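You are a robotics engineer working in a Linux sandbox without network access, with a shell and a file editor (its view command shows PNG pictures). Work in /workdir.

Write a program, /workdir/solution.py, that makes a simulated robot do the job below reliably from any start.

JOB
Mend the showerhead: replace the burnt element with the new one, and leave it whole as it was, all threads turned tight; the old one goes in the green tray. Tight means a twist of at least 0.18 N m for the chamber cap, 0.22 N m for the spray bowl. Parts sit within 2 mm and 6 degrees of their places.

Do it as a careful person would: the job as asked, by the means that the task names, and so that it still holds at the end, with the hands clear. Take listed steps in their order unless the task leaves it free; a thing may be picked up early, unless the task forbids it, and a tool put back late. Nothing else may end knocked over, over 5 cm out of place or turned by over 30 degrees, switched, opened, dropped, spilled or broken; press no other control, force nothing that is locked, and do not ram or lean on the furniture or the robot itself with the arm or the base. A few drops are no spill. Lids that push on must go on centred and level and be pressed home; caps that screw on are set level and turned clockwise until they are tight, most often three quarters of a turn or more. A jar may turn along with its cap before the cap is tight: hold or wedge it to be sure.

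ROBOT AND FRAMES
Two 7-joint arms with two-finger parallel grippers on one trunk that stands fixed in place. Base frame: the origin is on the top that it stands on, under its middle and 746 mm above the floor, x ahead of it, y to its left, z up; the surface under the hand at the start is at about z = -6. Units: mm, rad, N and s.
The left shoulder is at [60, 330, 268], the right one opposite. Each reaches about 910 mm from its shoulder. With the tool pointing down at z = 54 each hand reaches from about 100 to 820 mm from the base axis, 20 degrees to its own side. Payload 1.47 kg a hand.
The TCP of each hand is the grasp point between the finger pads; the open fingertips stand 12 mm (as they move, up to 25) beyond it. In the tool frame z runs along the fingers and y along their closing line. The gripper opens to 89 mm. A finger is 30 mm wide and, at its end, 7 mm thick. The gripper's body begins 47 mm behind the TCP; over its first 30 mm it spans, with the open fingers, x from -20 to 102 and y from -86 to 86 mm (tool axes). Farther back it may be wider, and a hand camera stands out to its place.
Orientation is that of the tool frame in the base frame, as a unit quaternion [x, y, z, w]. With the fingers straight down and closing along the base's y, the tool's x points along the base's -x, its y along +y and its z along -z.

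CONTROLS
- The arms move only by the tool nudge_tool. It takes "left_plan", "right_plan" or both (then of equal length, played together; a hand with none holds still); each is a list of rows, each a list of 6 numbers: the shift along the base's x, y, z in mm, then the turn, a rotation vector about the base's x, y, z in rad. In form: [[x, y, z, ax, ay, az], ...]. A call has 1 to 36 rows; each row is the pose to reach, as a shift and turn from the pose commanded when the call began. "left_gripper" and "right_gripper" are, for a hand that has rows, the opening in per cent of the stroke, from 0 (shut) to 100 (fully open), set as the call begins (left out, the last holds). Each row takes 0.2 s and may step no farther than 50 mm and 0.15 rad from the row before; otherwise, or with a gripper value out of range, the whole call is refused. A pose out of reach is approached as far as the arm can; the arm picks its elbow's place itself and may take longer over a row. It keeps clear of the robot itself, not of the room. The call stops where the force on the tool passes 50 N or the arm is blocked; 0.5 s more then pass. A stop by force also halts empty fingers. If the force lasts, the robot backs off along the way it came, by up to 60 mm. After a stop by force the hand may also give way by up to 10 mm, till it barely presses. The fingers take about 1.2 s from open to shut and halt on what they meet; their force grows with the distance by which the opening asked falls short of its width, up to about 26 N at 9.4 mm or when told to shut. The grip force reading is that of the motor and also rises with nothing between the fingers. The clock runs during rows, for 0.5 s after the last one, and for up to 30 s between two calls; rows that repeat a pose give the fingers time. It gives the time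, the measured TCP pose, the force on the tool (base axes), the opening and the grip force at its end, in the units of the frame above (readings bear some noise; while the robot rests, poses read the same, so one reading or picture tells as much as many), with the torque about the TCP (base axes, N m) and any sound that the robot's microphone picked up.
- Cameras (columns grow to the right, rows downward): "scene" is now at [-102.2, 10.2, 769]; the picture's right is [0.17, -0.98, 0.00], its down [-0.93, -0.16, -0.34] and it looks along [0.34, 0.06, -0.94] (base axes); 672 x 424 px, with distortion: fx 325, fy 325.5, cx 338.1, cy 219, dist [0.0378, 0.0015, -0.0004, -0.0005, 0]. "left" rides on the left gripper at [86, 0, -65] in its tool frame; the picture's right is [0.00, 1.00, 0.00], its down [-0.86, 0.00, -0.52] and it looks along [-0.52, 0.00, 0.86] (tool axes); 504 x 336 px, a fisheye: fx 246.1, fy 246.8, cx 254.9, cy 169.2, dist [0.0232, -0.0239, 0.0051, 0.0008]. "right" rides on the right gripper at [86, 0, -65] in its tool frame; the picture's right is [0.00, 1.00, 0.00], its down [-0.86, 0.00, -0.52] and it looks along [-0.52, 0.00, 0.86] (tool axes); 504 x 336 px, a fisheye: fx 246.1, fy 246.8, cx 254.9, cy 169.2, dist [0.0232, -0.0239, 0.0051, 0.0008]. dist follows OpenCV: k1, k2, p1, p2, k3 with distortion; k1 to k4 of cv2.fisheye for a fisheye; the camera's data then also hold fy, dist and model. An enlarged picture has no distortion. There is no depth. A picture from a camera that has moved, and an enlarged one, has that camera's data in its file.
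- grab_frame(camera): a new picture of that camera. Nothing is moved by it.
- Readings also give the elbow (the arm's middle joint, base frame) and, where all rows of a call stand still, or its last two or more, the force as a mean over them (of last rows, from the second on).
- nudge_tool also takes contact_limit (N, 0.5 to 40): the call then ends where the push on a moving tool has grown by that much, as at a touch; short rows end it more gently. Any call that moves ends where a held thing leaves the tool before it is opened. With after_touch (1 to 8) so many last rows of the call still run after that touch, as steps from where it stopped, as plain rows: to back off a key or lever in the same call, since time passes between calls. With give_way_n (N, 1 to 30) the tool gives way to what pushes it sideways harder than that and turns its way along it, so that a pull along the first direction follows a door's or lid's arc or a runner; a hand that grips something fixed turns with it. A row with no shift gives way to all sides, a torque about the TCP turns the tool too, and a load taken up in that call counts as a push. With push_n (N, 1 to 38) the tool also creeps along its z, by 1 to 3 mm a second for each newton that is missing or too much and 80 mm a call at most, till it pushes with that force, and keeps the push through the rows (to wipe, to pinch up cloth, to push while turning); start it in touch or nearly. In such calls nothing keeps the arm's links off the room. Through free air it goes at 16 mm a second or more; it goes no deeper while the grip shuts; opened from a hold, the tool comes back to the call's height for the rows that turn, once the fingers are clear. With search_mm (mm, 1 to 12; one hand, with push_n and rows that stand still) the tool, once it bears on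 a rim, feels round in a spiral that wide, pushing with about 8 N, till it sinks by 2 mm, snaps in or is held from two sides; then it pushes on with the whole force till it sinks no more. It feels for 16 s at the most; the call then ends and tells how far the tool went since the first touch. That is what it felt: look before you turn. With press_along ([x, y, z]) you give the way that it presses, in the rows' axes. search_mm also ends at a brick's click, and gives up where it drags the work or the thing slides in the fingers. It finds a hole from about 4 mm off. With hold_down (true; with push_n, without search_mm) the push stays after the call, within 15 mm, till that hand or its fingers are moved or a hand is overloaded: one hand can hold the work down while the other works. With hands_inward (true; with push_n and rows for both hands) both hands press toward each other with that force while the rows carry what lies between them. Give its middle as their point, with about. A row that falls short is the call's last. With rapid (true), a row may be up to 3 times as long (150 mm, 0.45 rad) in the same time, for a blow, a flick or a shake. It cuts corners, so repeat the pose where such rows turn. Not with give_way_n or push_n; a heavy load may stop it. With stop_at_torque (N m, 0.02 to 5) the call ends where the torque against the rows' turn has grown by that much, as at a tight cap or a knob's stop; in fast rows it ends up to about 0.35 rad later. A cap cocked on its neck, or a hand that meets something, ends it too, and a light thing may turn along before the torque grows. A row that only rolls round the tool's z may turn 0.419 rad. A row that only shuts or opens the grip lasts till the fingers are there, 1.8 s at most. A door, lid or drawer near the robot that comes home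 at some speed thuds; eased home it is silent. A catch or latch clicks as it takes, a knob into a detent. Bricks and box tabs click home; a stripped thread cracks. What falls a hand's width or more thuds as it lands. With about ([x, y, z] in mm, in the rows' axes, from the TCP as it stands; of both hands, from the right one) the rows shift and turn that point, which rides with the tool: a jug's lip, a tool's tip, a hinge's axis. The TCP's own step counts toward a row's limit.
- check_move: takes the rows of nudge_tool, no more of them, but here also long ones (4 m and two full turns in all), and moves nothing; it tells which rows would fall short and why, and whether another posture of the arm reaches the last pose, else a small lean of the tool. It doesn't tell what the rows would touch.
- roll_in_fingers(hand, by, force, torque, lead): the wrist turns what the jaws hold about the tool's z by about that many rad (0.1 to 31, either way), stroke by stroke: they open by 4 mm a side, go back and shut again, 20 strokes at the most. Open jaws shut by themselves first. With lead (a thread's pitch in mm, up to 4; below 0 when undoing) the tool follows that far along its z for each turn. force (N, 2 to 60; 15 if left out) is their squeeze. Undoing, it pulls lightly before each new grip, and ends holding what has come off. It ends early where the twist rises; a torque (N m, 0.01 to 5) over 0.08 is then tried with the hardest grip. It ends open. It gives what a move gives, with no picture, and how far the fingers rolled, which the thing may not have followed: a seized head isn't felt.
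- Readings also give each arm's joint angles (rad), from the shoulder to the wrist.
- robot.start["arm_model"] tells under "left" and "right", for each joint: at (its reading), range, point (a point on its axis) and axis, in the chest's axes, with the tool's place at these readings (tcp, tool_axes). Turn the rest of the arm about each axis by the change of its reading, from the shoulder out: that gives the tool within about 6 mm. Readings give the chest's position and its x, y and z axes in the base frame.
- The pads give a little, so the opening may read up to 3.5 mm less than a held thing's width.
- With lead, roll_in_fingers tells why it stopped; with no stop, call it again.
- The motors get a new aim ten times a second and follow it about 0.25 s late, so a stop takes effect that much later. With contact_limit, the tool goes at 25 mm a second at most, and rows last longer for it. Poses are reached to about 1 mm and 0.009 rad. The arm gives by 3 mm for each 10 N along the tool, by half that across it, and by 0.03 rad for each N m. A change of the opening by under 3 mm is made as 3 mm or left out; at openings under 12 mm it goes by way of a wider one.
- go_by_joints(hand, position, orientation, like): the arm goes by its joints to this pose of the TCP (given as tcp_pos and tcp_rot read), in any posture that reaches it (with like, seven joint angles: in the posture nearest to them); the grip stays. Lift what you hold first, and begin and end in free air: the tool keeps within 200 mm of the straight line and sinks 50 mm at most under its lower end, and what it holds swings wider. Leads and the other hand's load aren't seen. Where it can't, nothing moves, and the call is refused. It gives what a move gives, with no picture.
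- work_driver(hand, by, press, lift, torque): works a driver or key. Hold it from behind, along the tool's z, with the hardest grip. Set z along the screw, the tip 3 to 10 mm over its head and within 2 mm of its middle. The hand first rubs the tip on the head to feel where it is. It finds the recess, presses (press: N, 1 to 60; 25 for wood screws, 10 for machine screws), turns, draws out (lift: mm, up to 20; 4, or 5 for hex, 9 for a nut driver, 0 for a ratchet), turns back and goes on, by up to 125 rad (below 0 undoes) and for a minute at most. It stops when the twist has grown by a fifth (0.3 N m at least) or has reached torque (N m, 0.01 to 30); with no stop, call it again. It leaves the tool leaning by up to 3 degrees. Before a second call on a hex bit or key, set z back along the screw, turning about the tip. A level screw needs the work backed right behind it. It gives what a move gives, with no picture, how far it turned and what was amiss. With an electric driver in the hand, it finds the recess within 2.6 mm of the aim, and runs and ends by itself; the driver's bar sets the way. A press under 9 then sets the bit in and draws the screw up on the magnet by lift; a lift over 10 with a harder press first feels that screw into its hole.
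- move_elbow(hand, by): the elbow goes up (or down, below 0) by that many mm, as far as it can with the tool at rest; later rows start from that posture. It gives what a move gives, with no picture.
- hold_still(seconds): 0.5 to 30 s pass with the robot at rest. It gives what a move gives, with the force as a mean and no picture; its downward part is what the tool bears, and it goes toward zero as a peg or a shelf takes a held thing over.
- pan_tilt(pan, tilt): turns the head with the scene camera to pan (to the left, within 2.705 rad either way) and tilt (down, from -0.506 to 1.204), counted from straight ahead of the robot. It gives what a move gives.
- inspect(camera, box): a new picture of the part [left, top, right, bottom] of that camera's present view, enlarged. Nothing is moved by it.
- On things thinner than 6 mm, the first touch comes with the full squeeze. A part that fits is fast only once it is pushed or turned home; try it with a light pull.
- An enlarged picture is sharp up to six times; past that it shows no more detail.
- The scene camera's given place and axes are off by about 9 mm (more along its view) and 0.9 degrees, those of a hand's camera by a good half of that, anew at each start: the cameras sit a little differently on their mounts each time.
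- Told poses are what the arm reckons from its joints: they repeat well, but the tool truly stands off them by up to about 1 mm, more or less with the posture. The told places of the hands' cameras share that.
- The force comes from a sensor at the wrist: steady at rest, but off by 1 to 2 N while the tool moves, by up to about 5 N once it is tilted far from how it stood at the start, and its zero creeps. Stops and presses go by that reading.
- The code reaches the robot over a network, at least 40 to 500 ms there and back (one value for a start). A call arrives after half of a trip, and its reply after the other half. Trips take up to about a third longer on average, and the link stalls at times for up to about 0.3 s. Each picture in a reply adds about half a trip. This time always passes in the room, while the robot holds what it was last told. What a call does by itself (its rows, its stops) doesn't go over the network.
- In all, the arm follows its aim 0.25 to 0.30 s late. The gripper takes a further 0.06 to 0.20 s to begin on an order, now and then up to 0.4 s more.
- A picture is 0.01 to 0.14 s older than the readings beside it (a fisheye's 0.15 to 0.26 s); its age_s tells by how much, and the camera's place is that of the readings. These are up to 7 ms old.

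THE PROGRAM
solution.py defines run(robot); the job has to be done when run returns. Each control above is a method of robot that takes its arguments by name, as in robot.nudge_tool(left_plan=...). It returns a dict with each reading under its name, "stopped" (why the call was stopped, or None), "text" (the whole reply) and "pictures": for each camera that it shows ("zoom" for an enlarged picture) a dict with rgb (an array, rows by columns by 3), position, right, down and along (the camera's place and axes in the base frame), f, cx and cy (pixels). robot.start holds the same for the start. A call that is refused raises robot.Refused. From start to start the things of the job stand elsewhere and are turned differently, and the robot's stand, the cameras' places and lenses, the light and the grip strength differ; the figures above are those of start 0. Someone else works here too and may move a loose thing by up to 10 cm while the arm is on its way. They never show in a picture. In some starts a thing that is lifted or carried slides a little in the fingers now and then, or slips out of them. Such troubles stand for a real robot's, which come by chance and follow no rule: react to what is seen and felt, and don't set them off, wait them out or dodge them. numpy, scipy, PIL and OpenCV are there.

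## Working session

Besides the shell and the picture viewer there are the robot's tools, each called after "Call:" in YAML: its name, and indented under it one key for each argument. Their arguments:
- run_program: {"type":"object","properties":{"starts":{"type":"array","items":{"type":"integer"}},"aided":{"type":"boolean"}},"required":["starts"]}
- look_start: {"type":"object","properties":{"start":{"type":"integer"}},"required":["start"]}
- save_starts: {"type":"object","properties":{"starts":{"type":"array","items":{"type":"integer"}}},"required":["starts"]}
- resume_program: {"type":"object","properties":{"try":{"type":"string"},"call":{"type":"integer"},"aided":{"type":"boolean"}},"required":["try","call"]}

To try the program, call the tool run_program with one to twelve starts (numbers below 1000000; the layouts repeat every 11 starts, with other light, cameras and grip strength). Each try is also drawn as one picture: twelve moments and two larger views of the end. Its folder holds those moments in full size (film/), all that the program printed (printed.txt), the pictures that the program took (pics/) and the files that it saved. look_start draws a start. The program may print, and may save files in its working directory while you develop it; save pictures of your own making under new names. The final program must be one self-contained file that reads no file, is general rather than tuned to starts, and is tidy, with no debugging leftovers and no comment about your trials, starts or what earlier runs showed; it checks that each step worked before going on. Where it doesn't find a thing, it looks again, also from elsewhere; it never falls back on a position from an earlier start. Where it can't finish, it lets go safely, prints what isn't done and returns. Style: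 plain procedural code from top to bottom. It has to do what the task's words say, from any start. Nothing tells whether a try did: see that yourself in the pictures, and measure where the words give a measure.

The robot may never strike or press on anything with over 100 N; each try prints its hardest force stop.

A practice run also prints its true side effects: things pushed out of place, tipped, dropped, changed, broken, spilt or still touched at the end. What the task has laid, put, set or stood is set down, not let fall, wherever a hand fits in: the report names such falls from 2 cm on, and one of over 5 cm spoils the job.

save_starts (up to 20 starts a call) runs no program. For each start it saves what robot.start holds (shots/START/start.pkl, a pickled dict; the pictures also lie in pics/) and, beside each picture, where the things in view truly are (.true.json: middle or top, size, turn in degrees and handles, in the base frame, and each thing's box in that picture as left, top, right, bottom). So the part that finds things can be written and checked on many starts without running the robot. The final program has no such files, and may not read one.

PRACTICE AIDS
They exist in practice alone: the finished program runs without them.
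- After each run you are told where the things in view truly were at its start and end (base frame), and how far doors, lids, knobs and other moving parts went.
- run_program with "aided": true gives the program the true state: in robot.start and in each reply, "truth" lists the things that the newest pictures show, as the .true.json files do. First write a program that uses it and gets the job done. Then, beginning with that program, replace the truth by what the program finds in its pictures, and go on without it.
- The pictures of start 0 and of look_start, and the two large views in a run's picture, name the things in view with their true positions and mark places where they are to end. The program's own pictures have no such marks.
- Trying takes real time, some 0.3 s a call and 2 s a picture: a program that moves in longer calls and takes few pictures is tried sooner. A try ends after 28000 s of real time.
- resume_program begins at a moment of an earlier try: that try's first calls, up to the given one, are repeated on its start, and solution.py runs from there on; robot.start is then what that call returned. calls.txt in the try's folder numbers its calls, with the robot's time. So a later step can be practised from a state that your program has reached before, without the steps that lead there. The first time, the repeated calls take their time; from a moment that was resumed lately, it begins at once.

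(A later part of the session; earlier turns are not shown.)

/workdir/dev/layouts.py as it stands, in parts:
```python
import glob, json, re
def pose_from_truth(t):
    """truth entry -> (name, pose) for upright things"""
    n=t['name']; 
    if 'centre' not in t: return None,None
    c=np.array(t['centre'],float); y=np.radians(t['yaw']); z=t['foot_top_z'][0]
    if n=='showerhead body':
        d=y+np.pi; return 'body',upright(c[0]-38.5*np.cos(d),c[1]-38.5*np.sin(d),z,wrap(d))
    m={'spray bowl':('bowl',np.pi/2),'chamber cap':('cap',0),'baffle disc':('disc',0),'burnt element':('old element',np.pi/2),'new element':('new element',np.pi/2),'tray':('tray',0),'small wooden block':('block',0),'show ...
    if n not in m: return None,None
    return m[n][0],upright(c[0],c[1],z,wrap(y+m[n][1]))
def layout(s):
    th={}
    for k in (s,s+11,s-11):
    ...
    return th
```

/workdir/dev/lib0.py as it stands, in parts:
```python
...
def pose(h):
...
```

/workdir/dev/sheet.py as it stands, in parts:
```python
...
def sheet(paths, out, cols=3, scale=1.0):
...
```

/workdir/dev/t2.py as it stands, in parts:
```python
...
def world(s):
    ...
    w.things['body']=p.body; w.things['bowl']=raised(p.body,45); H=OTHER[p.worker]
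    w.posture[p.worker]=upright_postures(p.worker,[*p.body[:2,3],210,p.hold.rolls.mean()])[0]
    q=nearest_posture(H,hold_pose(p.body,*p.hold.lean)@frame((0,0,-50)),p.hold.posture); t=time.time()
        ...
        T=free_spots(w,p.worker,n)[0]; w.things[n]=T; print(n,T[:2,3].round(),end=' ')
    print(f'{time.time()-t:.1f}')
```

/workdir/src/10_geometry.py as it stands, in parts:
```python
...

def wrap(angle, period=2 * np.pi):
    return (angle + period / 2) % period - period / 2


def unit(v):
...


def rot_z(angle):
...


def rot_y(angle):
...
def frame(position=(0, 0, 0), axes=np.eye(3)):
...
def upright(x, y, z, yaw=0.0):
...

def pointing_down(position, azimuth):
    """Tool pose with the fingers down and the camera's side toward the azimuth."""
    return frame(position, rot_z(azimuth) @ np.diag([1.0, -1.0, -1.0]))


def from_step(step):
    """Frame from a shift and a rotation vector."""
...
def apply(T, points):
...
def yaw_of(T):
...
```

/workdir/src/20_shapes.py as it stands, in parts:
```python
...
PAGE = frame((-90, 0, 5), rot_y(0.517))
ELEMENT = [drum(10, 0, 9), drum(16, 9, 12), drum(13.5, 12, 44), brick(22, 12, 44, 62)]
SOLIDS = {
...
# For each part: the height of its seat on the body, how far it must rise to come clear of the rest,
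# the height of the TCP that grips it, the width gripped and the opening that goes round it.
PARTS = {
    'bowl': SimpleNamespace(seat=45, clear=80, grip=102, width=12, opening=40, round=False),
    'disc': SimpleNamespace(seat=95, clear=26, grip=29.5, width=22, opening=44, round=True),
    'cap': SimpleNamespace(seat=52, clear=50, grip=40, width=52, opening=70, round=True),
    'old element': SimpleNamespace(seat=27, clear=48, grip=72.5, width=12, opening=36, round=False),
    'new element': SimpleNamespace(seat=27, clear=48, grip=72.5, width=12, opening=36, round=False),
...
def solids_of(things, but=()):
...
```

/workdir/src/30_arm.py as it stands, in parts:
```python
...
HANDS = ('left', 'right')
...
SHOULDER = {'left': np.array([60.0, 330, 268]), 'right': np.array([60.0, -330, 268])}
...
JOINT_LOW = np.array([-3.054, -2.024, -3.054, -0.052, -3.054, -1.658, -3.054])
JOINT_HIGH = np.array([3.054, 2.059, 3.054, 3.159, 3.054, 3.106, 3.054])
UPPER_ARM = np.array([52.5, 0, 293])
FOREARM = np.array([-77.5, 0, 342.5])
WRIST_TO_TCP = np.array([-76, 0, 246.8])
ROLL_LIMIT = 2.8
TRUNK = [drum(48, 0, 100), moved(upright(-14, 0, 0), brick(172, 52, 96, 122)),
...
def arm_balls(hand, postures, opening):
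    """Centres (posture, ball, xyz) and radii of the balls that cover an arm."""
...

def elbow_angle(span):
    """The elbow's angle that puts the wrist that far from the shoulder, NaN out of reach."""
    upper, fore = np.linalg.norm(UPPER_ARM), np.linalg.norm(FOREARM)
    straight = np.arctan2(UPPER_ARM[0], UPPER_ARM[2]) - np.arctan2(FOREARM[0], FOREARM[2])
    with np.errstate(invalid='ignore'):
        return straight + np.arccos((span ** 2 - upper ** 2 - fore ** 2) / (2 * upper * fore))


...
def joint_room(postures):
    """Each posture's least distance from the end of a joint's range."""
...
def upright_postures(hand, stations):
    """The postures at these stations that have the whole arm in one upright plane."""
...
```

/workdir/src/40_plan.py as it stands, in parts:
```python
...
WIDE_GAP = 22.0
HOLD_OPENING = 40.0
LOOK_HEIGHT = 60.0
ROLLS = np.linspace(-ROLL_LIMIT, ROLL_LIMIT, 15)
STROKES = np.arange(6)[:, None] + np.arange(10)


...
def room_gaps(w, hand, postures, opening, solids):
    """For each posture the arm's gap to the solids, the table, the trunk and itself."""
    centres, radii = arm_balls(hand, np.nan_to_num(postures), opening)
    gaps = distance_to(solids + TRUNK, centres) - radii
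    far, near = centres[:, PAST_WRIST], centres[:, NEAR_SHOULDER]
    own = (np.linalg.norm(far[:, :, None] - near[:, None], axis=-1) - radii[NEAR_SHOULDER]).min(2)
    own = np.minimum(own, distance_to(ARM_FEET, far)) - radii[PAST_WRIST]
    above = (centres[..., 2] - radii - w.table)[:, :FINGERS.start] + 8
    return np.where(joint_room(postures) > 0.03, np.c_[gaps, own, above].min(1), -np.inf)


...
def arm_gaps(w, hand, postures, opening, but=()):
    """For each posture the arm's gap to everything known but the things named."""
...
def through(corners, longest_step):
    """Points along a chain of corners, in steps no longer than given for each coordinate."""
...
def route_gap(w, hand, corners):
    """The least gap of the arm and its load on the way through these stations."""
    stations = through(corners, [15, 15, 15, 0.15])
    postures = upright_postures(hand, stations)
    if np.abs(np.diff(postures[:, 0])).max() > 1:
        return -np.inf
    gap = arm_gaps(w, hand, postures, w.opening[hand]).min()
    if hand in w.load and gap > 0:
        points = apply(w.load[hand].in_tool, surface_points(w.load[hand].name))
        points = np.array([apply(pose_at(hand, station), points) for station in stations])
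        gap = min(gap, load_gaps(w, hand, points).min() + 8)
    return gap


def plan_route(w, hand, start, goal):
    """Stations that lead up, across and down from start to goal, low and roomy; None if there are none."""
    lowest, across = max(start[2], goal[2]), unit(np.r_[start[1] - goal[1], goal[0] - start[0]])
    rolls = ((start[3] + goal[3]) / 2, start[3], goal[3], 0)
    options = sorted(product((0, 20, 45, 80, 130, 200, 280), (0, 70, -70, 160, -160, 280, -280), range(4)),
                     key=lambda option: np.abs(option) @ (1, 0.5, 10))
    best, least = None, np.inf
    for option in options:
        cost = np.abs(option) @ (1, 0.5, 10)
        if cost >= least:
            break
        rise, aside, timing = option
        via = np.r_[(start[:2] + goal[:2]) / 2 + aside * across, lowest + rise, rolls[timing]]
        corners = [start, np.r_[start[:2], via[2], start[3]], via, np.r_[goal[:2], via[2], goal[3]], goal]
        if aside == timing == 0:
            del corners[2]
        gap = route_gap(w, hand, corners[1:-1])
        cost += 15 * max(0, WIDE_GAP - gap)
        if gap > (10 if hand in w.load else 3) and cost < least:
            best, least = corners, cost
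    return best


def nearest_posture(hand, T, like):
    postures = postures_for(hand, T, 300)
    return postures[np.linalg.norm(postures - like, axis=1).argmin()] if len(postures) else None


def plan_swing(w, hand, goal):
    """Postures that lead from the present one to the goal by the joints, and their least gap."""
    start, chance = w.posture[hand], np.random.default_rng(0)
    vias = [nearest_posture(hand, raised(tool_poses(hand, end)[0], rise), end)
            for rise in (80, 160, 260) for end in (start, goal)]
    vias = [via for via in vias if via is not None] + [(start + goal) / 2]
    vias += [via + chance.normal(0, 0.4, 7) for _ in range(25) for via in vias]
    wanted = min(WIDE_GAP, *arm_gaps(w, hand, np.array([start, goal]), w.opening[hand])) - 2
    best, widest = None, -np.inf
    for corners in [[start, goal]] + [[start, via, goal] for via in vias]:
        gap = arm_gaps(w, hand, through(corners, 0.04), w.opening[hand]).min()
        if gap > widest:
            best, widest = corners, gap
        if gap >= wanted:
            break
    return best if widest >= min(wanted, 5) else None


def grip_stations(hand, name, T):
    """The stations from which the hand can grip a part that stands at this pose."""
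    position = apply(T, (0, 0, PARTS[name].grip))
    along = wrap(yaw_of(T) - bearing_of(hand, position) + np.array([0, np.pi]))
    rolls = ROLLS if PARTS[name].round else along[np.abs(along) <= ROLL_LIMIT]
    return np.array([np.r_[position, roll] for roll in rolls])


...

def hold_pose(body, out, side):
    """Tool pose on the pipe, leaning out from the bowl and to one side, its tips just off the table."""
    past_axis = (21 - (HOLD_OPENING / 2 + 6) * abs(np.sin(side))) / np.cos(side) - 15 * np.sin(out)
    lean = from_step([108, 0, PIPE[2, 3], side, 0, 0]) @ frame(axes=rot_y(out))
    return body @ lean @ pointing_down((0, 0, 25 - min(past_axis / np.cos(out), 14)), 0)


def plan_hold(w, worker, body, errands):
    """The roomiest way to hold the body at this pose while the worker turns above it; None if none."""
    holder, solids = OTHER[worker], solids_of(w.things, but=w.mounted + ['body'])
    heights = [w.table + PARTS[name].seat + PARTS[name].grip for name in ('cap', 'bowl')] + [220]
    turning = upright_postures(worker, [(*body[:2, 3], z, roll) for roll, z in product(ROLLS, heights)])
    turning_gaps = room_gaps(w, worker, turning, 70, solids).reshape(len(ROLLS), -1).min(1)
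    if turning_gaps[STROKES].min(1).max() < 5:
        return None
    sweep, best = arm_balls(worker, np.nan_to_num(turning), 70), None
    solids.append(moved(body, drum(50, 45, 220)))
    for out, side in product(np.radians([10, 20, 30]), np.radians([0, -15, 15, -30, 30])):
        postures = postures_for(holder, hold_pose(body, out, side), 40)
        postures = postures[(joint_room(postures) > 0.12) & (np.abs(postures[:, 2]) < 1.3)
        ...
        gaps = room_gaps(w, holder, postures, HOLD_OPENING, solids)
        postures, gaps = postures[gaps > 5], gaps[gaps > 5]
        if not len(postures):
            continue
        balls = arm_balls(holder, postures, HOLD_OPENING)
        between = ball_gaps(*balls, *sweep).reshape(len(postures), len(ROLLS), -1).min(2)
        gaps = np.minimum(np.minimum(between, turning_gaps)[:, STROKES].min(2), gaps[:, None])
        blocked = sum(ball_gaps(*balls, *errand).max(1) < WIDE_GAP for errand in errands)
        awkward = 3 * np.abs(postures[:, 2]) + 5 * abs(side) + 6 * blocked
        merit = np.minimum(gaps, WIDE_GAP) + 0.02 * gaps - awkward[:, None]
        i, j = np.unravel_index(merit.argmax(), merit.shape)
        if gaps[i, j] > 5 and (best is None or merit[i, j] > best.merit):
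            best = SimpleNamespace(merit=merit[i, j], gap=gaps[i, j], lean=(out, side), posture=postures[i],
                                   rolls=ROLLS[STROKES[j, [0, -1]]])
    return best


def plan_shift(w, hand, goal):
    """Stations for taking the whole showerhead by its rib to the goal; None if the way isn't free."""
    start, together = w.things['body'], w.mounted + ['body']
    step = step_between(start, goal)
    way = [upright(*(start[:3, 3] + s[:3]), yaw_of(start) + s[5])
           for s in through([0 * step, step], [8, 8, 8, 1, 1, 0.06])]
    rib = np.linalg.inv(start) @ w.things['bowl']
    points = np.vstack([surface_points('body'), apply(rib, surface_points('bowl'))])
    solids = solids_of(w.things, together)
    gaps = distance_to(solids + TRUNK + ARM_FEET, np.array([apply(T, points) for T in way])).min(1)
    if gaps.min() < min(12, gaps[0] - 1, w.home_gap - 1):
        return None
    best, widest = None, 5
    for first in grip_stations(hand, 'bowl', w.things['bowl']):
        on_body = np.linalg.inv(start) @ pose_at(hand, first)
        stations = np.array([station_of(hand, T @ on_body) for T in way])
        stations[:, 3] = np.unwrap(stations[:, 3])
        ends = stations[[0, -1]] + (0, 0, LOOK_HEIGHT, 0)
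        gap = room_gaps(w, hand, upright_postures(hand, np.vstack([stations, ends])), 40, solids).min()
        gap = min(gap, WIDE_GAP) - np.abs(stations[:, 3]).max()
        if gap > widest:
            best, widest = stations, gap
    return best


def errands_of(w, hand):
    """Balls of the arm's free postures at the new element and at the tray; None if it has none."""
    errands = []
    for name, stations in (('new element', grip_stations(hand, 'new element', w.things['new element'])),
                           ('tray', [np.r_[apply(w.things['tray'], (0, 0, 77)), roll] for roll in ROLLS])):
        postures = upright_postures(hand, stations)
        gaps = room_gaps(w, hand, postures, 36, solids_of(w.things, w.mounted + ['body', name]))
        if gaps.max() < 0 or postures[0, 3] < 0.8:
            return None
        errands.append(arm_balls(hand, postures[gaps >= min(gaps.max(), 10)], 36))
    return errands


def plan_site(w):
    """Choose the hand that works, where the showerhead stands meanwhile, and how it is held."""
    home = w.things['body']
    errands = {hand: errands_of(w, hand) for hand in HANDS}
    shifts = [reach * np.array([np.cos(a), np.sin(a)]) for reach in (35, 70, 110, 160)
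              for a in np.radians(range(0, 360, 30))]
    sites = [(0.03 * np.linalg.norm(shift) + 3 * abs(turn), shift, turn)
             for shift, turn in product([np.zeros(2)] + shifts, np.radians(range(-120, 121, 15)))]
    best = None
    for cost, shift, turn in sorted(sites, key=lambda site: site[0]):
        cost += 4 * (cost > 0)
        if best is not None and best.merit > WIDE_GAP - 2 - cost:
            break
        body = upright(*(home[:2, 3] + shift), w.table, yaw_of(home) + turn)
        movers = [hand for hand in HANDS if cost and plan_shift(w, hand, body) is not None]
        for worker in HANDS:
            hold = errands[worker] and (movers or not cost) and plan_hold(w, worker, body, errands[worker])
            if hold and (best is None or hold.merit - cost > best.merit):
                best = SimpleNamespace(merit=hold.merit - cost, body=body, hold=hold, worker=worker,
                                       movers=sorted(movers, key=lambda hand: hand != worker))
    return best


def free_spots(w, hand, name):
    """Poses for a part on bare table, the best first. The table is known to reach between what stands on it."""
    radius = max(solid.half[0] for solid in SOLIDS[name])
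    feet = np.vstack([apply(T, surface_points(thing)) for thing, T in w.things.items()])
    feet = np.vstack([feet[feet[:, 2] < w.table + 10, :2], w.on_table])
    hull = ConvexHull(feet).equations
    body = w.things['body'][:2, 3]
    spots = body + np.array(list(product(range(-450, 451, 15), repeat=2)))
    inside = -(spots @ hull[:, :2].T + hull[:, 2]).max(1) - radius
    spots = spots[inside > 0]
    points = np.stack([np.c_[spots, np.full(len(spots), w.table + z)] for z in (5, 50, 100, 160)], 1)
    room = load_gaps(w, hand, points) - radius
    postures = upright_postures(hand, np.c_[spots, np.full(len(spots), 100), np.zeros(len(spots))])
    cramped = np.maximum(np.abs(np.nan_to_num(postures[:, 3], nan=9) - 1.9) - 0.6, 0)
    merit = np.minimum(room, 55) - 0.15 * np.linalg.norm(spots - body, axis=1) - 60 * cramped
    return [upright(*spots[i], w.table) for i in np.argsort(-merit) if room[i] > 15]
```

```bash
cd /workdir && cat dev/e10.py | head -40; cut -c1-260 runs/013_start0/printed.txt | head -40
```

```text
def run(robot):
    note(robot.start); h='right'
    c=[173.0,52.6]
    sk=('leaflet','tray','block','bowl','disc','new','body','burnt')
    nudge(robot,h,[[0]*6],grip=64)
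    nudge(robot,h,[[0,0,0,0,0,0.4*(k+1)] for k in range(13)])
    nudge(robot,h,[[0]*6],grip=0)
    r=nudge(robot,h,[[0,0,0,0,0,-0.2*(k+1)] for k in range(18)],push_n=4,stop_at_torque=0.1); ptruth(r,sk)
    for i in range(14):
        r=nudge(robot,h,[[0,0,0,0,0,-0.05*(k+1)] for k in range(2)])
        if r['right_wrist_torque'][2]>0.5: break
    ptruth(r,sk)
    r=nudge(robot,h,[[0]*6],grip=64); ptruth(r,sk)
    move(robot,h,c+[170])
    sk=('leaflet','tray','block','bowl','cap','new','body','burnt')
    R=down(np.radians(40))
    joints(robot,h,[203,-228,170],R)
    move(robot,h,[203,-228,50],R,grip=40)
    move(robot,h,[203,-228,23.5],R,step=5)
    nudge(robot,h,[[0]*6],grip=0)
    move(robot,h,[203,-228,170],R)
    move(robot,h,[174.5,52.6,170],R)
    r=move(robot,h,[174.5,52.6,140],R); ptruth(r,sk)
    r=move(robot,h,[174.5,52.6,114],R,step=2,contact_limit=3); ptruth(r,sk)
    r=nudge(robot,h,[[0]*6],grip=34); ptruth(r,sk)
    move(robot,h,[174.5,52.6,200],R)
    sk=('leaflet','tray','block','disc','cap','new','burnt')
    R=down(np.radians(180))
    joints(robot,h,[333,-279,200],R)
    move(robot,h,[333,-279,120],R)
    move(robot,h,[333,-279,95],R,step=5)
    nudge(robot,h,[[0]*6],grip=0)
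    move(robot,h,[333,-279,230],R)
    move(robot,h,[175,52.6,230],R)
    r=move(robot,h,[175,52.6,160],R); ptruth(r,sk)
    r=move(robot,h,[175,52.6,140],R,step=2,contact_limit=4); ptruth(r,sk)
    for i in range(3):
        r=nudge(robot,h,[[0,0,0,0,0,-0.2*(k+1)] for k in range(5)],push_n=4,stop_at_torque=0.3); ptruth(r,sk)
 t=329.0 right p=[171.4  43.1  73.8] az=-50.3 z=[ 0.008  0.012 -1.   ] F=[-0.1, -0.4, -0.1] T=[0.06, -0.02, 0.0] w=63.5 g=0.1 q7=2.164 stop=None
       ['stops so far: 1, the hardest at 72 N']
 t=332.3 right p=[169.8  42.7  71.4] az=-111.9 z=[-0.007 -0.    -1.   ] F=[-0.1, -0.7, -0.1] T=[0.12, -0.02, -0.01] w=63.5 g=0.1 q7=-3.054 stop=None
       ['stops so far: 1, the hardest at 72 N']
 t=334.4 right p=[170.7  42.6  71.8] az=-112.0 z=[ 0.002 -0.003 -1.   ] F=[0.3, -0.9, 1.2] T=[-0.01, -0.22, -0.01] w=52.5 g=24.3 q7=-3.033 stop=None
       ['stops so far: 1, the hardest at 72 N']
 t=341.6 right p=[171.8  45.3  68.9] az=41.4 z=[ 0.012  0.009 -1.   ] F=[2.0, 2.6, 4.8] T=[0.06, -0.13, 0.02] w=51.6 g=22.5 q7=0.579 stop=None
       ['stops so far: 1, the hardest at 72 N']
   T chamber cap [170.0, 44.0, 78.0] [52.0, 52.0, 55.0] -38.0 1 [50.0, 105.0]
 t=342.7 right p=[171.8  45.2  68.8] az=35.6 z=[ 0.01   0.007 -1.   ] F=[3.8, 2.7, 4.7] T=[0.18, -0.16, 0.03] w=51.6 g=22.6 q7=0.679 stop=None
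       ['stops so far: 1, the hardest at 72 N']
 t=343.9 right p=[171.9  45.1  68.7] az=29.8 z=[ 0.009  0.005 -1.   ] F=[3.5, 2.6, 4.5] T=[0.18, -0.21, 0.03] w=51.6 g=22.2 q7=0.78 stop=None
       ['stops so far: 1, the hardest at 72 N']
 t=345.1 right p=[172.   44.9  68.7] az=24.2 z=[ 0.009  0.006 -1.   ] F=[3.6, 2.7, 4.5] T=[0.15, -0.21, 0.03] w=51.6 g=22.9 q7=0.874 stop=None
       ['stops so far: 1, the hardest at 72 N']
 t=346.2 right p=[172.2  44.8  68.6] az=18.5 z=[ 0.005  0.005 -1.   ] F=[2.2, 2.4, 4.7] T=[0.18, -0.13, 0.03] w=51.6 g=22.3 q7=0.972 stop=None
       ['stops so far: 1, the hardest at 72 N']
 t=347.3 right p=[172.2  44.5  68.5] az=12.7 z=[ 0.006  0.005 -1.   ] F=[3.8, 2.6, 4.8] T=[0.18, -0.17, 0.03] w=51.6 g=22.9 q7=1.072 stop=None
       ['stops so far: 1, the hardest at 72 N']
 t=348.5 right p=[172.1  44.6  68.4] az=7.1 z=[ 0.006  0.004 -1.   ] F=[1.8, 1.8, 5.0] T=[0.24, -0.17, 0.02] w=51.6 g=22.5 q7=1.166 stop=None
       ['stops so far: 1, the hardest at 72 N']
 t=349.6 right p=[172.   44.4  68.4] az=1.1 z=[ 0.008  0.004 -1.   ] F=[1.8, 1.9, 5.3] T=[0.18, 0.01, 0.03] w=51.6 g=22.8 q7=1.274 stop=None
       ['stops so far: 1, the hardest at 72 N']
 t=350.8 right p=[171.9  44.4  68.3] az=-4.4 z=[ 0.006  0.004 -1.   ] F=[2.0, -0.1, 6.4] T=[0.19, -0.01, 0.04] w=51.6 g=22.8 q7=1.372 stop=None
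       ['stops so far: 1, the hardest at 72 N']
 t=351.9 right p=[172.   44.   68.2] az=-10.2 z=[ 0.004  0.004 -1.   ] F=[2.2, 0.2, 5.6] T=[0.23, -0.13, 0.04] w=51.6 g=22.6 q7=1.468 stop=None
       ['stops so far: 1, the hardest at 72 N']
 t=353.1 right p=[172.   43.7  68.1] az=-15.9 z=[ 0.003  0.006 -1.   ] F=[2.2, 1.1, 4.0] T=[0.25, -0.16, 0.01] w=51.6 g=22.7 q7=1.567 stop=None
       ['stops so far: 1, the hardest at 72 N']
 t=354.2 right p=[172.   43.5  68. ] az=-21.6 z=[ 0.001  0.006 -1.   ] F=[2.0, 0.4, 4.2] T=[0.31, -0.22, 0.03] w=51.6 g=22.3 q7=1.662 stop=None
       ['stops so far: 1, the hardest at 72 N']
 t=355.3 right p=[172.   43.3  68.2] az=-27.1 z=[ 0.002  0.008 -1.   ] F=[2.5, 1.1, 3.6] T=[0.23, -0.15, 0.03] w=51.6 g=22.5 q7=1.758 stop=None
       ['stops so far: 1, the hardest at 72 N']
 t=356.4 right p=[171.9  43.3  68.1] az=-33.1 z=[ 0.002  0.006 -1.   ] F=[2.1, 0.4, 4.5] T=[0.29, -0.19, 0.0] w=51.6 g=22.5 q7=1.862 stop=None
       ['stops so far: 1, the hardest at 72 N']
 t=357.6 right p=[171.8  43.3  68. ] az=-38.6 z=[ 0.002  0.006 -1.   ] F=[2.0, -1.8, 5.3] T=[0.31, -0.23, 0.03] w=51.6 g=22.2 q7=1.96 stop=None
       ['stops so far: 1, the hardest at 72 N']
   T chamber cap [170.0, 45.0, 77.0] [52.0, 52.0, 55.0] -118.0 1 [49.0, 104.0]
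 t=359.4 right p=[171.6  42.9  68. ] az=-38.9 z=[ 0.005  0.007 -1.   ] F=[-0.1, 0.0, 0.3] T=[0.0, -0.01, 0.0] w=64.4 g=0.1 q7=1.967 stop=None
       ['stops so far: 1, the hardest at 72 N']
```

```bash
cd /workdir && python3 - <<'EOF'
import re
s=open('src/30_arm.py').read()
s=s.replace("ROLL_LIMIT = 2.8","ROLL_LIMIT = 2.7")
open('src/30_arm.py','w').write(s)
s=open('src/40_plan.py').read()
s=s.replace("""    return np.where(joint_room(postures) > 0.03, np.c_[gaps, own, above].min(1), -np.inf)
""","""    # By swinging its elbow aside the arm gets a little nearer to its foot than in one plane.
    in_range = joint_room(postures - [0, 0, 0, 0.15, 0, 0, 0]) > 0.03
    return np.where(in_range, np.c_[gaps, own, above].min(1), -np.inf)
""")
s=s.replace("""    vias += [via + chance.normal(0, 0.4, 7) for _ in range(25) for via in vias]
""","""    vias += [np.clip(via + chance.normal(0, 0.4, 7), JOINT_LOW + 0.1, JOINT_HIGH - 0.1)
             for _ in range(25) for via in vias]
""")
s=s.replace("""def errands_of(w, hand):
    \"\"\"Balls of the arm's free postures at the new element and at the tray; None if it has none.\"\"\"
    errands = []
    for name, stations in (('new element', grip_stations(hand, 'new element', w.things['new element'])),
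                           ('tray', [np.r_[apply(w.things['tray'], (0, 0, 77)), roll] for roll in ROLLS])):
        postures = upright_postures(hand, stations)
""","""def tray_spots(w, hand):
    \"\"\"Poses for the old element on the tray's floor, the best first.\"\"\"
    spots = apply(w.things['tray'], list(product((0, -18, 18, -36, 36), (0, -20, 20), [TRAY_FLOOR])))
    cramped = np.maximum(220 - np.linalg.norm(spots[:, :2] - SHOULDER[hand][:2], axis=1), 0)
    off_middle = np.linalg.norm(spots - spots[0], axis=1)
    return [upright(*spots[i]) for i in np.argsort(3 * cramped + off_middle)]


def errands_of(w, hand):
    \"\"\"Balls of the arm's free postures at the new element and at the tray; None if it has none.\"\"\"
    over_tray = apply(tray_spots(w, hand)[0], (0, 0, PARTS['old element'].grip))
    errands = []
    for name, stations in (('new element', grip_stations(hand, 'new element', w.things['new element'])),
                           ('tray', [np.r_[over_tray, roll] for roll in ROLLS])):
        postures = upright_postures(hand, stations)
""")
open('src/40_plan.py','w').write(s)
s=open('src/20_shapes.py').read()
s=s.replace("""ELEMENT = [""","""TRAY_FLOOR = 4.0
ELEMENT = [""")
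open('src/20_shapes.py','w').write(s)
EOF
python3 dev/t2.py
```

```text
0 right [] [0. 0.] 0 gap 25 20 [30. 15.] [-0.13 -0.26 -0.34  3.01 -1.01  0.8  -1.  ] [-2.7   0.77] 0.1
    swing (2, np.float64(31.0)) 0.0 bowl [ 41. 142.] disc [281.  -8.] cap [326. 142.] 0.1
1 right ['right', 'left'] [35.  0.] -15 gap 25 14 [30. 15.] [-0.3  -0.27  0.31  3.   -0.54  0.83 -1.  ] [-2.7   0.77] 0.8
    swing (2, np.float64(31.0)) 0.0 bowl [ 31. 146.] disc [271.  26.] cap [316. 176.] 0.1
2 right ['right', 'left'] [35.  0.] 0 gap 32 15 [30. 30.] [-0.11 -0.09 -0.07  2.88 -0.63  0.98 -1.15] [-2.7   0.77] 0.7
    swing (2, np.float64(36.0)) 0.0 bowl [ 29. 153.] disc [269. 138.] cap [269.  48.] 0.1
3 right ['right', 'left'] [35.  0.] -15 gap 31 14 [30. 30.] [-0.11 -0.09 -0.07  2.87 -0.6   1.   -1.15] [-2.7   0.77] 1.3
    swing (2, np.float64(36.0)) 0.0 bowl [ 26. 156.] disc [266.  21.] cap [281. 126.] 0.1
4 right ['right', 'left'] [ 30. -18.] 15 gap 24 15 [30. 15.] [ 0.13  0.06  0.05  2.64 -0.27  1.   -0.69] [-2.7   0.77] 1.4
    swing (2, np.float64(31.0)) 0.0 bowl [ 75. 141.] disc [300. 126.] cap [195. 111.] 0.1
5 right [] [0. 0.] 0 gap 23 17 [30. 30.] [-0.5  -0.31  0.88  3.02 -0.18  0.94 -1.31] [-2.7   0.77] 0.1
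    swing (2, np.float64(17.0)) 0.0 bowl [ 278. -151.] disc [263.  89.] cap [128.  59.] 0.0
6 right ['right', 'left'] [0. 0.] -30 gap 29 14 [30. 30.] [ 0.13 -0.15 -0.11  2.94 -0.64  1.   -1.15] [-2.7   0.77] 1.8
    swing (2, np.float64(36.0)) 0.0 bowl [ 30. 149.] disc [270.  14.] cap [300. 179.] 0.0Traceback (most recent call last):
  File "/workdir/dev/t2.py", line 16, in <module>
    p=plan_site(w); d=step_between(b,p.body)
                                     ^^^^^^
AttributeError: 'NoneType' object has no attribute 'body'
```

```bash
cd /workdir && cat > dev/t3.py <<'EOF'
exec(open('dev/t2.py').read().split("if __name__")[0])
for s in range(11):
    w=world(s); T=w.things['new element']
    print(s,T[:2,3],round(np.degrees(yaw_of(T))),end=' ')
    for h in HANDS:
      for turn in (0,np.pi/2):
        st=grip_stations(h,'new element',T@upright(0,0,0,turn)); print(h,st[:,3],room_gaps(w,h,upright_postures(h,st),30,solids_of(w.things,['bowl','new element'])).round(),end=' ')
    print()
EOF
python3 dev/t3.py; python3 - <<'EOF'
import cv2,numpy as np,glob
fs=['/workdir/runs/014_start7/pics/010_zoom.png','/workdir/runs/014_start7/pics/011_zoom.png','/workdir/runs/014_start7/pics/012_zoom.png']+sorted(glob.glob('/workdir/runs/015_start3/pics/*.png'))[-2:]
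import sys; sys.path.append('/workdir/dev'); import sheet
sheet.sheet(fs,'/workdir/pics/a.png',3,0.95)
EOF
```

```text
0 [287.  79.] -65 left [-0.3] [33.] left [ 1.27 -1.87] [47. 47.] right [-2.2   0.94] [33. 33.] right [-0.63  2.51] [47. 47.] 
1 [149.  -9.] -40 left [ 0.62 -2.53] [32.  6.] left [ 2.19 -0.95] [27. 27.] right [-2.    1.14] [32.  6.] right [-0.43] [27.] 
2 [341. -84.] 113 left [-0.19] [43.] left [-1.77  1.38] [47. 20.] right [ 1.25 -1.89] [43. 43.] right [-0.32] [20.] 
3 [141.  -9.] -71 left [0.1] [12.] left [ 1.67 -1.47] [24. -3.] right [-2.56  0.58] [12. 12.] right [-0.99  2.15] [24. -3.] 
4 [370. -56.] -1 left [ 0.88 -2.26] [48. 48.] left [ 2.45 -0.69] [46. 59.] right [-0.74  2.4 ] [48. 48.] right [ 0.83 -2.31] [46. 59.] 
5 [ 44. 118.] -39 left [ 0.97 -2.18] [23. 23.] left [ 2.54 -0.61] [40.  2.] right [-2.29  0.85] [23. 23.] right [-0.72  2.43] [23.  2.] 
6 [178.   2.] 179 left [-1.93  1.21] [-1. 36.] left [-0.36] [47.] right [ 1.89 -1.25] [-1. 36.] right [0.32] [47.] 
7 [104. -15.] -115 left [-0.56  2.58] [-24. -24.] left [ 1.01 -2.13] [ 6. -4.] right [-0.3] [-24.] right [-1.87  1.27] [ 6. -4.] 
8 [193.  37.] 139 left [0.43] [68.] left [-1.14  2.  ] [41. 53.] right [ 1.2  -1.94] [61. 68.] right [-0.37] [53.] 
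9 [ 229. -469.] 138 left [-2.51  0.63] [-inf -inf] left [-0.94  2.2 ] [-inf -inf] right [-0.04] [46.] right [-1.62  1.53] [46. 46.] 
10 [140.  18.] 122 left [0.31] [15.] left [-1.26  1.88] [-10.  32.] right [ 0.78 -2.36] [15. 15.] right [ 2.36 -0.79] [-10.  32.] 
```

View /workdir/pics/a.png

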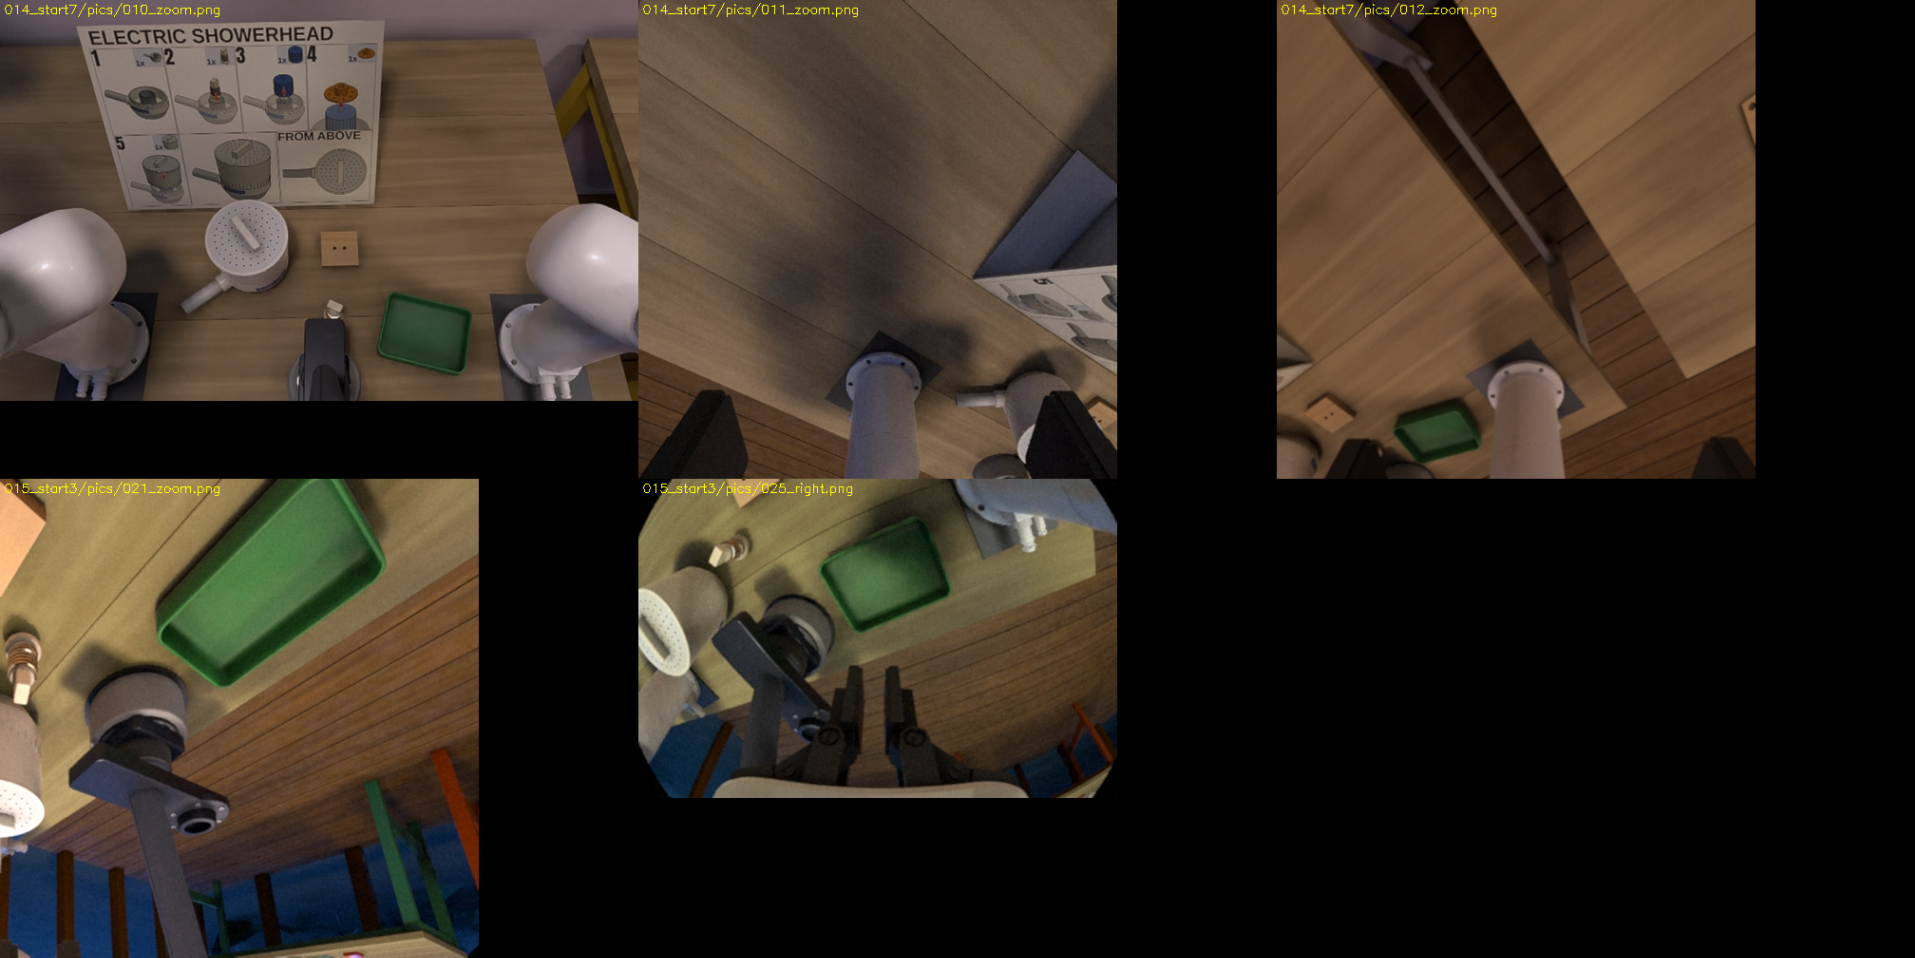

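```bash
cd /workdir && python3 - <<'EOF'
s=open('src/30_arm.py').read()
i=s.index("def elbow_angle(span):")
s=s[:i]+'''def solve_postures(hand, position, axes, q7, wrist=1, shoulder=1):
    """Postures for tool poses, given the last joint and the two branches; NaN out of reach."""
    R6 = axes @ rot_z(np.pi - q7)
    span = position - R6 @ WRIST_TO_TCP - SHOULDER[hand]
    upper, fore = np.linalg.norm(UPPER_ARM), np.linalg.norm(FOREARM)
    straight = np.arctan2(UPPER_ARM[0], UPPER_ARM[2]) - np.arctan2(FOREARM[0], FOREARM[2])
    with np.errstate(invalid='ignore'):
        q4 = straight + np.arccos(((span ** 2).sum(1) - upper ** 2 - fore ** 2) / (2 * upper * fore))
        span4, span6 = rot_y(-q4) @ UPPER_ARM + FOREARM, np.einsum('nji,nj->ni', R6, span)
        bend = np.arccos(span4[:, 2] / np.hypot(span6[:, 0], span6[:, 2]))
    q6 = wrap(wrist * bend - np.arctan2(span6[:, 0], span6[:, 2]))
    span5 = np.einsum('nij,nj->ni', rot_y(q6), span6)
    q5 = wrap(np.arctan2(0, span4[:, 0]) - np.arctan2(span5[:, 1], span5[:, 0]))
    R3 = R6 @ rot_y(-q6) @ rot_z(-q5) @ rot_y(-q4)
    side = np.where(R3[:, 2, 0] < 0, shoulder, -shoulder)
    q1 = np.arctan2(side * R3[:, 1, 2], side * R3[:, 0, 2])
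    q2 = side * np.arccos(np.clip(R3[:, 2, 2], -1, 1))
    q3 = np.arctan2(side * R3[:, 2, 1], -side * R3[:, 2, 0])
    return np.c_[q1, q2, q3, q4, q5, q6, q7]


def joint_room(postures):
    """Each posture's least distance from the end of a joint's range."""
    return np.nan_to_num(np.minimum(postures - JOINT_LOW, JOINT_HIGH - postures).min(-1), nan=-1)


def postures_for(hand, T, count):
    """Postures within the joints' ranges that put the tool at a pose."""
    found = np.vstack([solve_postures(hand, T[:3, 3], T[:3, :3], np.linspace(-3, 3, count), *branches)
                       for branches in product((1, -1), repeat=2)])
    return found[joint_room(found) > 0]


# A station is a pose of the tool with its closing line level: x, y, z, roll and pitch. Roll turns it
# about the vertical, from where the camera is farthest from the shoulder, pitch about the closing line.

def bearing_of(hand, position):
    offset = np.asarray(position)[..., :2] - SHOULDER[hand][:2]
    return np.arctan2(offset[..., 1], offset[..., 0])


def station_of(hand, T):
    azimuth = np.arctan2(T[0, 1], -T[1, 1])
    return np.r_[T[:3, 3], wrap(azimuth - bearing_of(hand, T[:3, 3])), np.arctan2(T[2, 0], -T[2, 2])]


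def axes_at(hand, stations):
    return rot_z(bearing_of(hand, stations) + stations[..., 3]) @ DOWN @ rot_y(stations[..., 4])


def pose_at(hand, station):
    return frame(station[:3], axes_at(hand, station))


def above(station, height):
    return station + (0, 0, height, 0, 0)


def usual_postures(hand, stations):
    """The postures at these stations that have the elbow on top."""
    stations = np.atleast_2d(stations)
    return solve_postures(hand, stations[:, :3], axes_at(hand, stations), -stations[:, 3])
'''
open('src/30_arm.py','w').write(s)

s=open('src/10_geometry.py').read()
s=s.replace('''def pointing_down(position, azimuth):
    """Tool pose with the fingers down and the camera's side toward the azimuth."""
    return frame(position, rot_z(azimuth) @ np.diag([1.0, -1.0, -1.0]))


''','')
s=s.replace('''def wrap(angle''','''DOWN = np.diag([1.0, -1.0, -1.0])


def wrap(angle''')
open('src/10_geometry.py','w').write(s)

s=open('src/40_plan.py').read()
s=s.replace('upright_postures','usual_postures')
s=s.replace("through(corners, [15, 15, 15, 0.15])","through(corners, [15, 15, 15, 0.15, 0.1])")
a=s.index("def plan_route"); b=s.index("def nearest_posture")
s=s[:a]+'''def plan_route(w, hand, start, goal):
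    """Stations that lead up, across and down from start to goal, low and roomy; None if there are none."""
    across = unit(np.r_[start[1] - goal[1], goal[0] - start[0]])
    rolls = ((start[3] + goal[3]) / 2, start[3], goal[3], 0)
    options = sorted((rise + abs(aside) / 2 + 10 * timing, rise, aside, timing) for rise, aside, timing in
                     product((0, 20, 45, 80, 130, 200, 280), (0, 70, -70, 160, -160, 280, -280), range(4)))
    best, least = None, np.inf
    for cost, rise, aside, timing in options:
        if cost >= least:
            break
        top = max(start[2], goal[2]) + rise
        first, last = above(start, top - start[2]), above(goal, top - goal[2])
        via = (first + last) / 2 + np.r_[aside * across, 0, rolls[timing] - rolls[0], 0]
        corners = [first, via, last] if aside or timing else [first, last]
        gap = route_gap(w, hand, corners)
        cost += 15 * max(0, WIDE_GAP - gap)
        if gap > (10 if hand in w.load else 3) and cost < least:
            best, least = [start] + corners + [goal], cost
    return best


'''+s[b:]
a=s.index("def grip_stations"); b=s.index("def hold_pose")
s=s[:a]+'''def stations_round(hand, T, tool_on_thing, ways):
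    """Stations that put the tool so on a thing at pose T, for so many ways to turn it on its axis."""
    stations = np.array([station_of(hand, T @ upright(0, 0, 0, 2 * np.pi * way / ways) @ tool_on_thing)
                         for way in range(ways)])
    return stations[np.abs(stations[:, 3]) <= ROLL_LIMIT]


def roomiest(w, hand, stations, opening, but=()):
    """Of the stations, that with most room on the way down to it and least to roll, and its gap."""
    heights = np.linspace(0, LOOK_HEIGHT, 4)
    postures = usual_postures(hand, [above(*pair) for pair in product(stations, heights)])
    gaps = arm_gaps(w, hand, postures, opening, but).reshape(len(stations), -1).min(1)
    roll = stations[:, 3]
    merit = np.minimum(gaps, WIDE_GAP) - np.abs(roll + w.posture[hand][6]) - 1.2 * np.abs(roll)
    return stations[merit.argmax()], gaps[merit.argmax()]


def grips_for(name):
    """Ways to grip a part, the plainest first: the tool's pose on it and the width gripped."""
    part = PARTS[name]
    if 'element' not in name:
        return [(frame((0, 0, part.grip), DOWN), part.width)]
    grips = []
    for pitch, (turn, width) in product((0, 0.3, -0.3, 0.55, -0.55), ((0, 12), (np.pi / 2, 22))):
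        # The tool leans about its fingertips' lower corner, which so stays clear of the coil.
        corner = np.array([-15 * np.sign(pitch), 0, 25])
        on_tab = frame((corner[0] * (1 - abs(pitch)), 0, part.grip - 25), DOWN @ rot_y(pitch))
        grips.append((upright(0, 0, 0, turn) @ on_tab @ frame(-corner), width))
    return grips


def plan_grip(w, hand, name):
    """The station, width, opening and gap of the hand's best grip on a part."""
    part, best = PARTS[name], None
    but = w.mounted + ['body'] if name in w.mounted else [name]
    for rank, (tool_on_thing, width) in enumerate(grips_for(name)):
        stations = stations_round(hand, w.things[name], tool_on_thing, ANY_WAY if part.round else 2)
        station, gap = roomiest(w, hand, stations, width + FINGER_PLAY, but)
        merit = min(gap, 16) - rank
        if best is None or merit > best.merit:
            best = SimpleNamespace(station=station, width=width, gap=gap, merit=merit)
    return best


'''+s[b:]
s=s.replace("pointing_down((0, 0, 25 - min(past_axis / np.cos(out), 14)), 0)","frame((0, 0, 25 - min(past_axis / np.cos(out), 14)), DOWN)")
s=s.replace("[(*body[:2, 3], z, roll) for roll","[(*body[:2, 3], z, roll, 0) for roll")
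s=s.replace("for first in grip_stations(hand, 'bowl', w.things['bowl']):","for first in stations_round(hand, w.things['bowl'], grips_for('bowl')[0][0], 2):")
s=s.replace("ends = stations[[0, -1]] + (0, 0, LOOK_HEIGHT, 0)","ends = above(stations[[0, -1]], LOOK_HEIGHT)")
a=s.index("def errands_of"); b=s.index("def plan_site")
s=s[:a]+'''def errands_of(w, hand):
    """Balls of the arm's free postures at the new element and at the tray, for those that it reaches."""
    errands = []
    for name, T in (('new element', w.things['new element']), ('tray', tray_spots(w, hand)[0])):
        postures = usual_postures(hand, np.vstack([stations_round(hand, T, tool_on_thing, 2)
                                                   for tool_on_thing, _ in grips_for('new element')[:6]]))
        gaps = room_gaps(w, hand, postures, 36, solids_of(w.things, w.mounted + ['body', name]))
        if gaps.max() > 5 and postures[0, 3] > 0.8:
            errands.append(arm_balls(hand, postures[gaps > 5], 36))
    return errands


'''+s[b:]
s=s.replace('''            hold = errands[worker] and (movers or not cost) and plan_hold(w, worker, body, errands[worker])
''','''            hold = (movers or not cost) and plan_hold(w, worker, body, errands[worker])
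''')
s=s.replace("awkward = 3 * np.abs(postures[:, 2]) + 5 * abs(side) + 6 * blocked","awkward = 3 * np.abs(postures[:, 2]) + 5 * abs(side) + 6 * blocked + 10 * (2 - len(errands))")
a=s.index("    postures = usual_postures(hand, np.c_[spots"); b=s.index("    return [upright(*spots[i], w.table)")
s=s[:a]+'''    stretch = np.abs(np.linalg.norm(spots - SHOULDER[hand][:2], axis=1) - 350)
    merit = np.minimum(room, 60) - 0.1 * np.linalg.norm(spots - body, axis=1) - 0.003 * stretch ** 2
'''+s[b:]
s=s.replace("LOOK_HEIGHT = 60.0\n","LOOK_HEIGHT = 60.0\nFINGER_PLAY = 20.0\nANY_WAY = 16\n")
open('src/40_plan.py','w').write(s)
s=open('src/20_shapes.py').read()
import re
s=re.sub(r" opening=\d+,","",s).replace("the height of the TCP that grips it, the width gripped and the opening that goes round it.","the height of the TCP that grips it, the width gripped, and whether that is so from all sides.")
open('src/20_shapes.py','w').write(s)
s=open('dev/t2.py').read().replace('upright_postures','usual_postures').replace('400,0])','400,0,0])').replace('rolls.mean()])','rolls.mean(),0])')
s=s.replace("    print(f'{time.time()-t:.1f}')","    g=plan_grip(w,p.worker,'new element'); print(g.station,g.width,round(g.gap),f'{time.time()-t:.1f}')")
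open('dev/t2.py','w').write(s)
EOF
python3 dev/t2.py
```

```text
Traceback (most recent call last):
  File "/workdir/dev/t2.py", line 16, in <module>
    p=plan_site(w); d=step_between(b,p.body)
                                     ^^^^^^
AttributeError: 'NoneType' object has no attribute 'body'
```

```bash
cd /workdir && cat > dev/t3.py <<'EOF'
exec(open('dev/t2.py').read().split("if __name__")[0])
st=np.array([[300,-300,100,1,0],[600,-300,100,1,0.3],[250,-300,72,-1,-0.5],[310,-500,400,0,0.]])
for wr in (1,-1): print(solve_postures('right',st[:,:3],axes_at('right',st),-st[:,3],wr))
print(station_of('right',pose_at('right',st[2])))
EOF
python3 dev/t3.py
```

```text
[[-3.02 -2.88  0.    2.99 -3.14 -3.03 -1.  ]
 [-2.93 -2.53  0.33  2.08 -2.99  2.54 -1.  ]
 [-2.14 -2.73  1.3   2.89 -2.8  -2.84  1.  ]
 [ 2.54 -1.63  0.    2.05 -3.14 -2.72 -0.  ]]
[[ 0.12 -0.63 -0.    2.99  0.    0.78 -1.  ]
 [-0.84  0.47  0.86  2.08 -0.15  0.6  -1.  ]
 [ 0.83 -0.7  -1.16  2.89 -0.35  1.02  1.  ]
 [-0.6  -0.55 -0.    2.05  0.    1.64 -0.  ]]
[ 250.  -300.    72.    -1.    -0.5]
```

```bash
cd /workdir && sed -i 's/q6 = wrap(wrist \* bend - /q6 = wrap(-wrist * bend - /' src/30_arm.py && python3 dev/t2.py
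```

```text
0 right [] [0. 0.] 0 gap 25 20 [30. 15.] [-0.13 -0.26 -0.34  3.01 -1.01  0.8  -1.  ] [-2.7   0.77] 0.1
    swing (2, np.float64(31.0)) 0.0 bowl [ 56. 127.] disc [281.  -8.] cap [ 341. -233.] [287.   79.   66.5  -2.2   0. ] 12 32 0.1
1 right ['right', 'left'] [35.  0.] -15 gap 25 14 [30. 15.] [-0.3  -0.27  0.31  3.   -0.54  0.83 -1.  ] [-2.7   0.77] 0.9
    swing (2, np.float64(31.0)) 0.0 bowl [ 331. -154.] disc [241.  11.] cap [ 61. 116.] [149.   -9.   70.5  -2.    0. ] 12 32 0.1
2 right ['right', 'left'] [35.  0.] 0 gap 32 15 [30. 30.] [-0.11 -0.09 -0.07  2.88 -0.63  0.98 -1.15] [-2.7   0.77] 0.8
    swing (2, np.float64(36.0)) 0.0 bowl [ 29. 123.] disc [134. -27.] cap [ 299. -177.] [341.   -84.    65.5   -1.89   0.  ] 12 43 0.1
3 right ['right', 'left'] [35.  0.] -15 gap 31 14 [30. 30.] [-0.11 -0.09 -0.07  2.87 -0.6   1.   -1.15] [-2.7   0.77] 1.4
    swing (2, np.float64(36.0)) 0.0 bowl [ 311. -174.] disc [266.  21.] cap [ 26. 126.] [141.    -9.    68.5   -0.99   0.  ] 22 22 0.1
4 right ['right', 'left'] [ 30. -18.] 15 gap 24 15 [30. 15.] [ 0.13  0.06  0.05  2.64 -0.27  1.   -0.69] [-2.7   0.77] 1.7
    swing (2, np.float64(31.0)) 0.0 bowl [135.  96.] disc [ 285. -114.] cap [165.  -9.] [370.   -56.    66.5   -0.74   0.  ] 12 47 0.1
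5 right [] [0. 0.] 0 gap 23 17 [30. 30.] [-0.5  -0.31  0.88  3.02 -0.18  0.94 -1.31] [-2.7   0.77] 0.1
    swing (2, np.float64(17.0)) 0.0 bowl [ 278. -151.] disc [128.  59.] cap [293. -31.] [ 44.   118.    65.5    0.85   0.  ] 12 22 0.1
6 right ['right', 'left'] [0. 0.] -30 gap 29 14 [30. 30.] [ 0.13 -0.15 -0.11  2.94 -0.64  1.   -1.15] [-2.7   0.77] 2.1
    swing (2, np.float64(36.0)) 0.0 bowl [270. -31.] disc [120.  44.] cap [ 45. 119.] [178.     2.    68.5   -1.25   0.  ] 12 20 0.1
7 left ['left', 'right'] [0. 0.] 30 gap 24 14 [ 30. -15.] [ 1.34  0.48  0.43  2.09 -0.98  0.99 -0.23] [-1.54  1.93] 0.9
    swing None 0.7 bowl [ 219. -143.] disc [99. 67.] cap [249. 187.] [107.22 -16.5   74.82  -2.14   0.3 ] 22 12 0.7
8 left ['left', 'right'] [0. 0.] -45 gap 27 14 [30. 15.] [1.03 0.91 0.24 1.29 0.23 1.38 0.23] [-2.7   0.77] 1.8
    swing (3, np.float64(31.0)) 0.0 bowl [ 210. -189.] disc [135.  -9.] cap [225. 111.] [190.31  39.33  75.82   0.43   0.3 ] 12 25 0.1
9 right ['right', 'left'] [61. 35.] -15 gap 24 14 [30. 15.] [-1.24  0.23  0.21  2.46 -1.23  0.64 -1.31] [-2.7   0.77] 2.0
    swing (3, np.float64(31.0)) 0.0 bowl [152.  64.] disc [ 332. -416.] cap [ 287. -131.] [ 229.   -469.     67.5    -0.04    0.  ] 12 46 0.1
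10 left ['left', 'right'] [0. 0.] 15 gap 24 15 [ 30. -30.] [ 0.24 -0.1  -0.02  2.9   0.61  0.98  1.15] [-1.93  1.54] 0.2
    swing (2, np.float64(25.0)) 0.0 bowl [  -3. -154.] disc [87. 72.] cap [-168.  222.] [140.    18.    65.5    1.88   0.  ] 22 27 0.1
```

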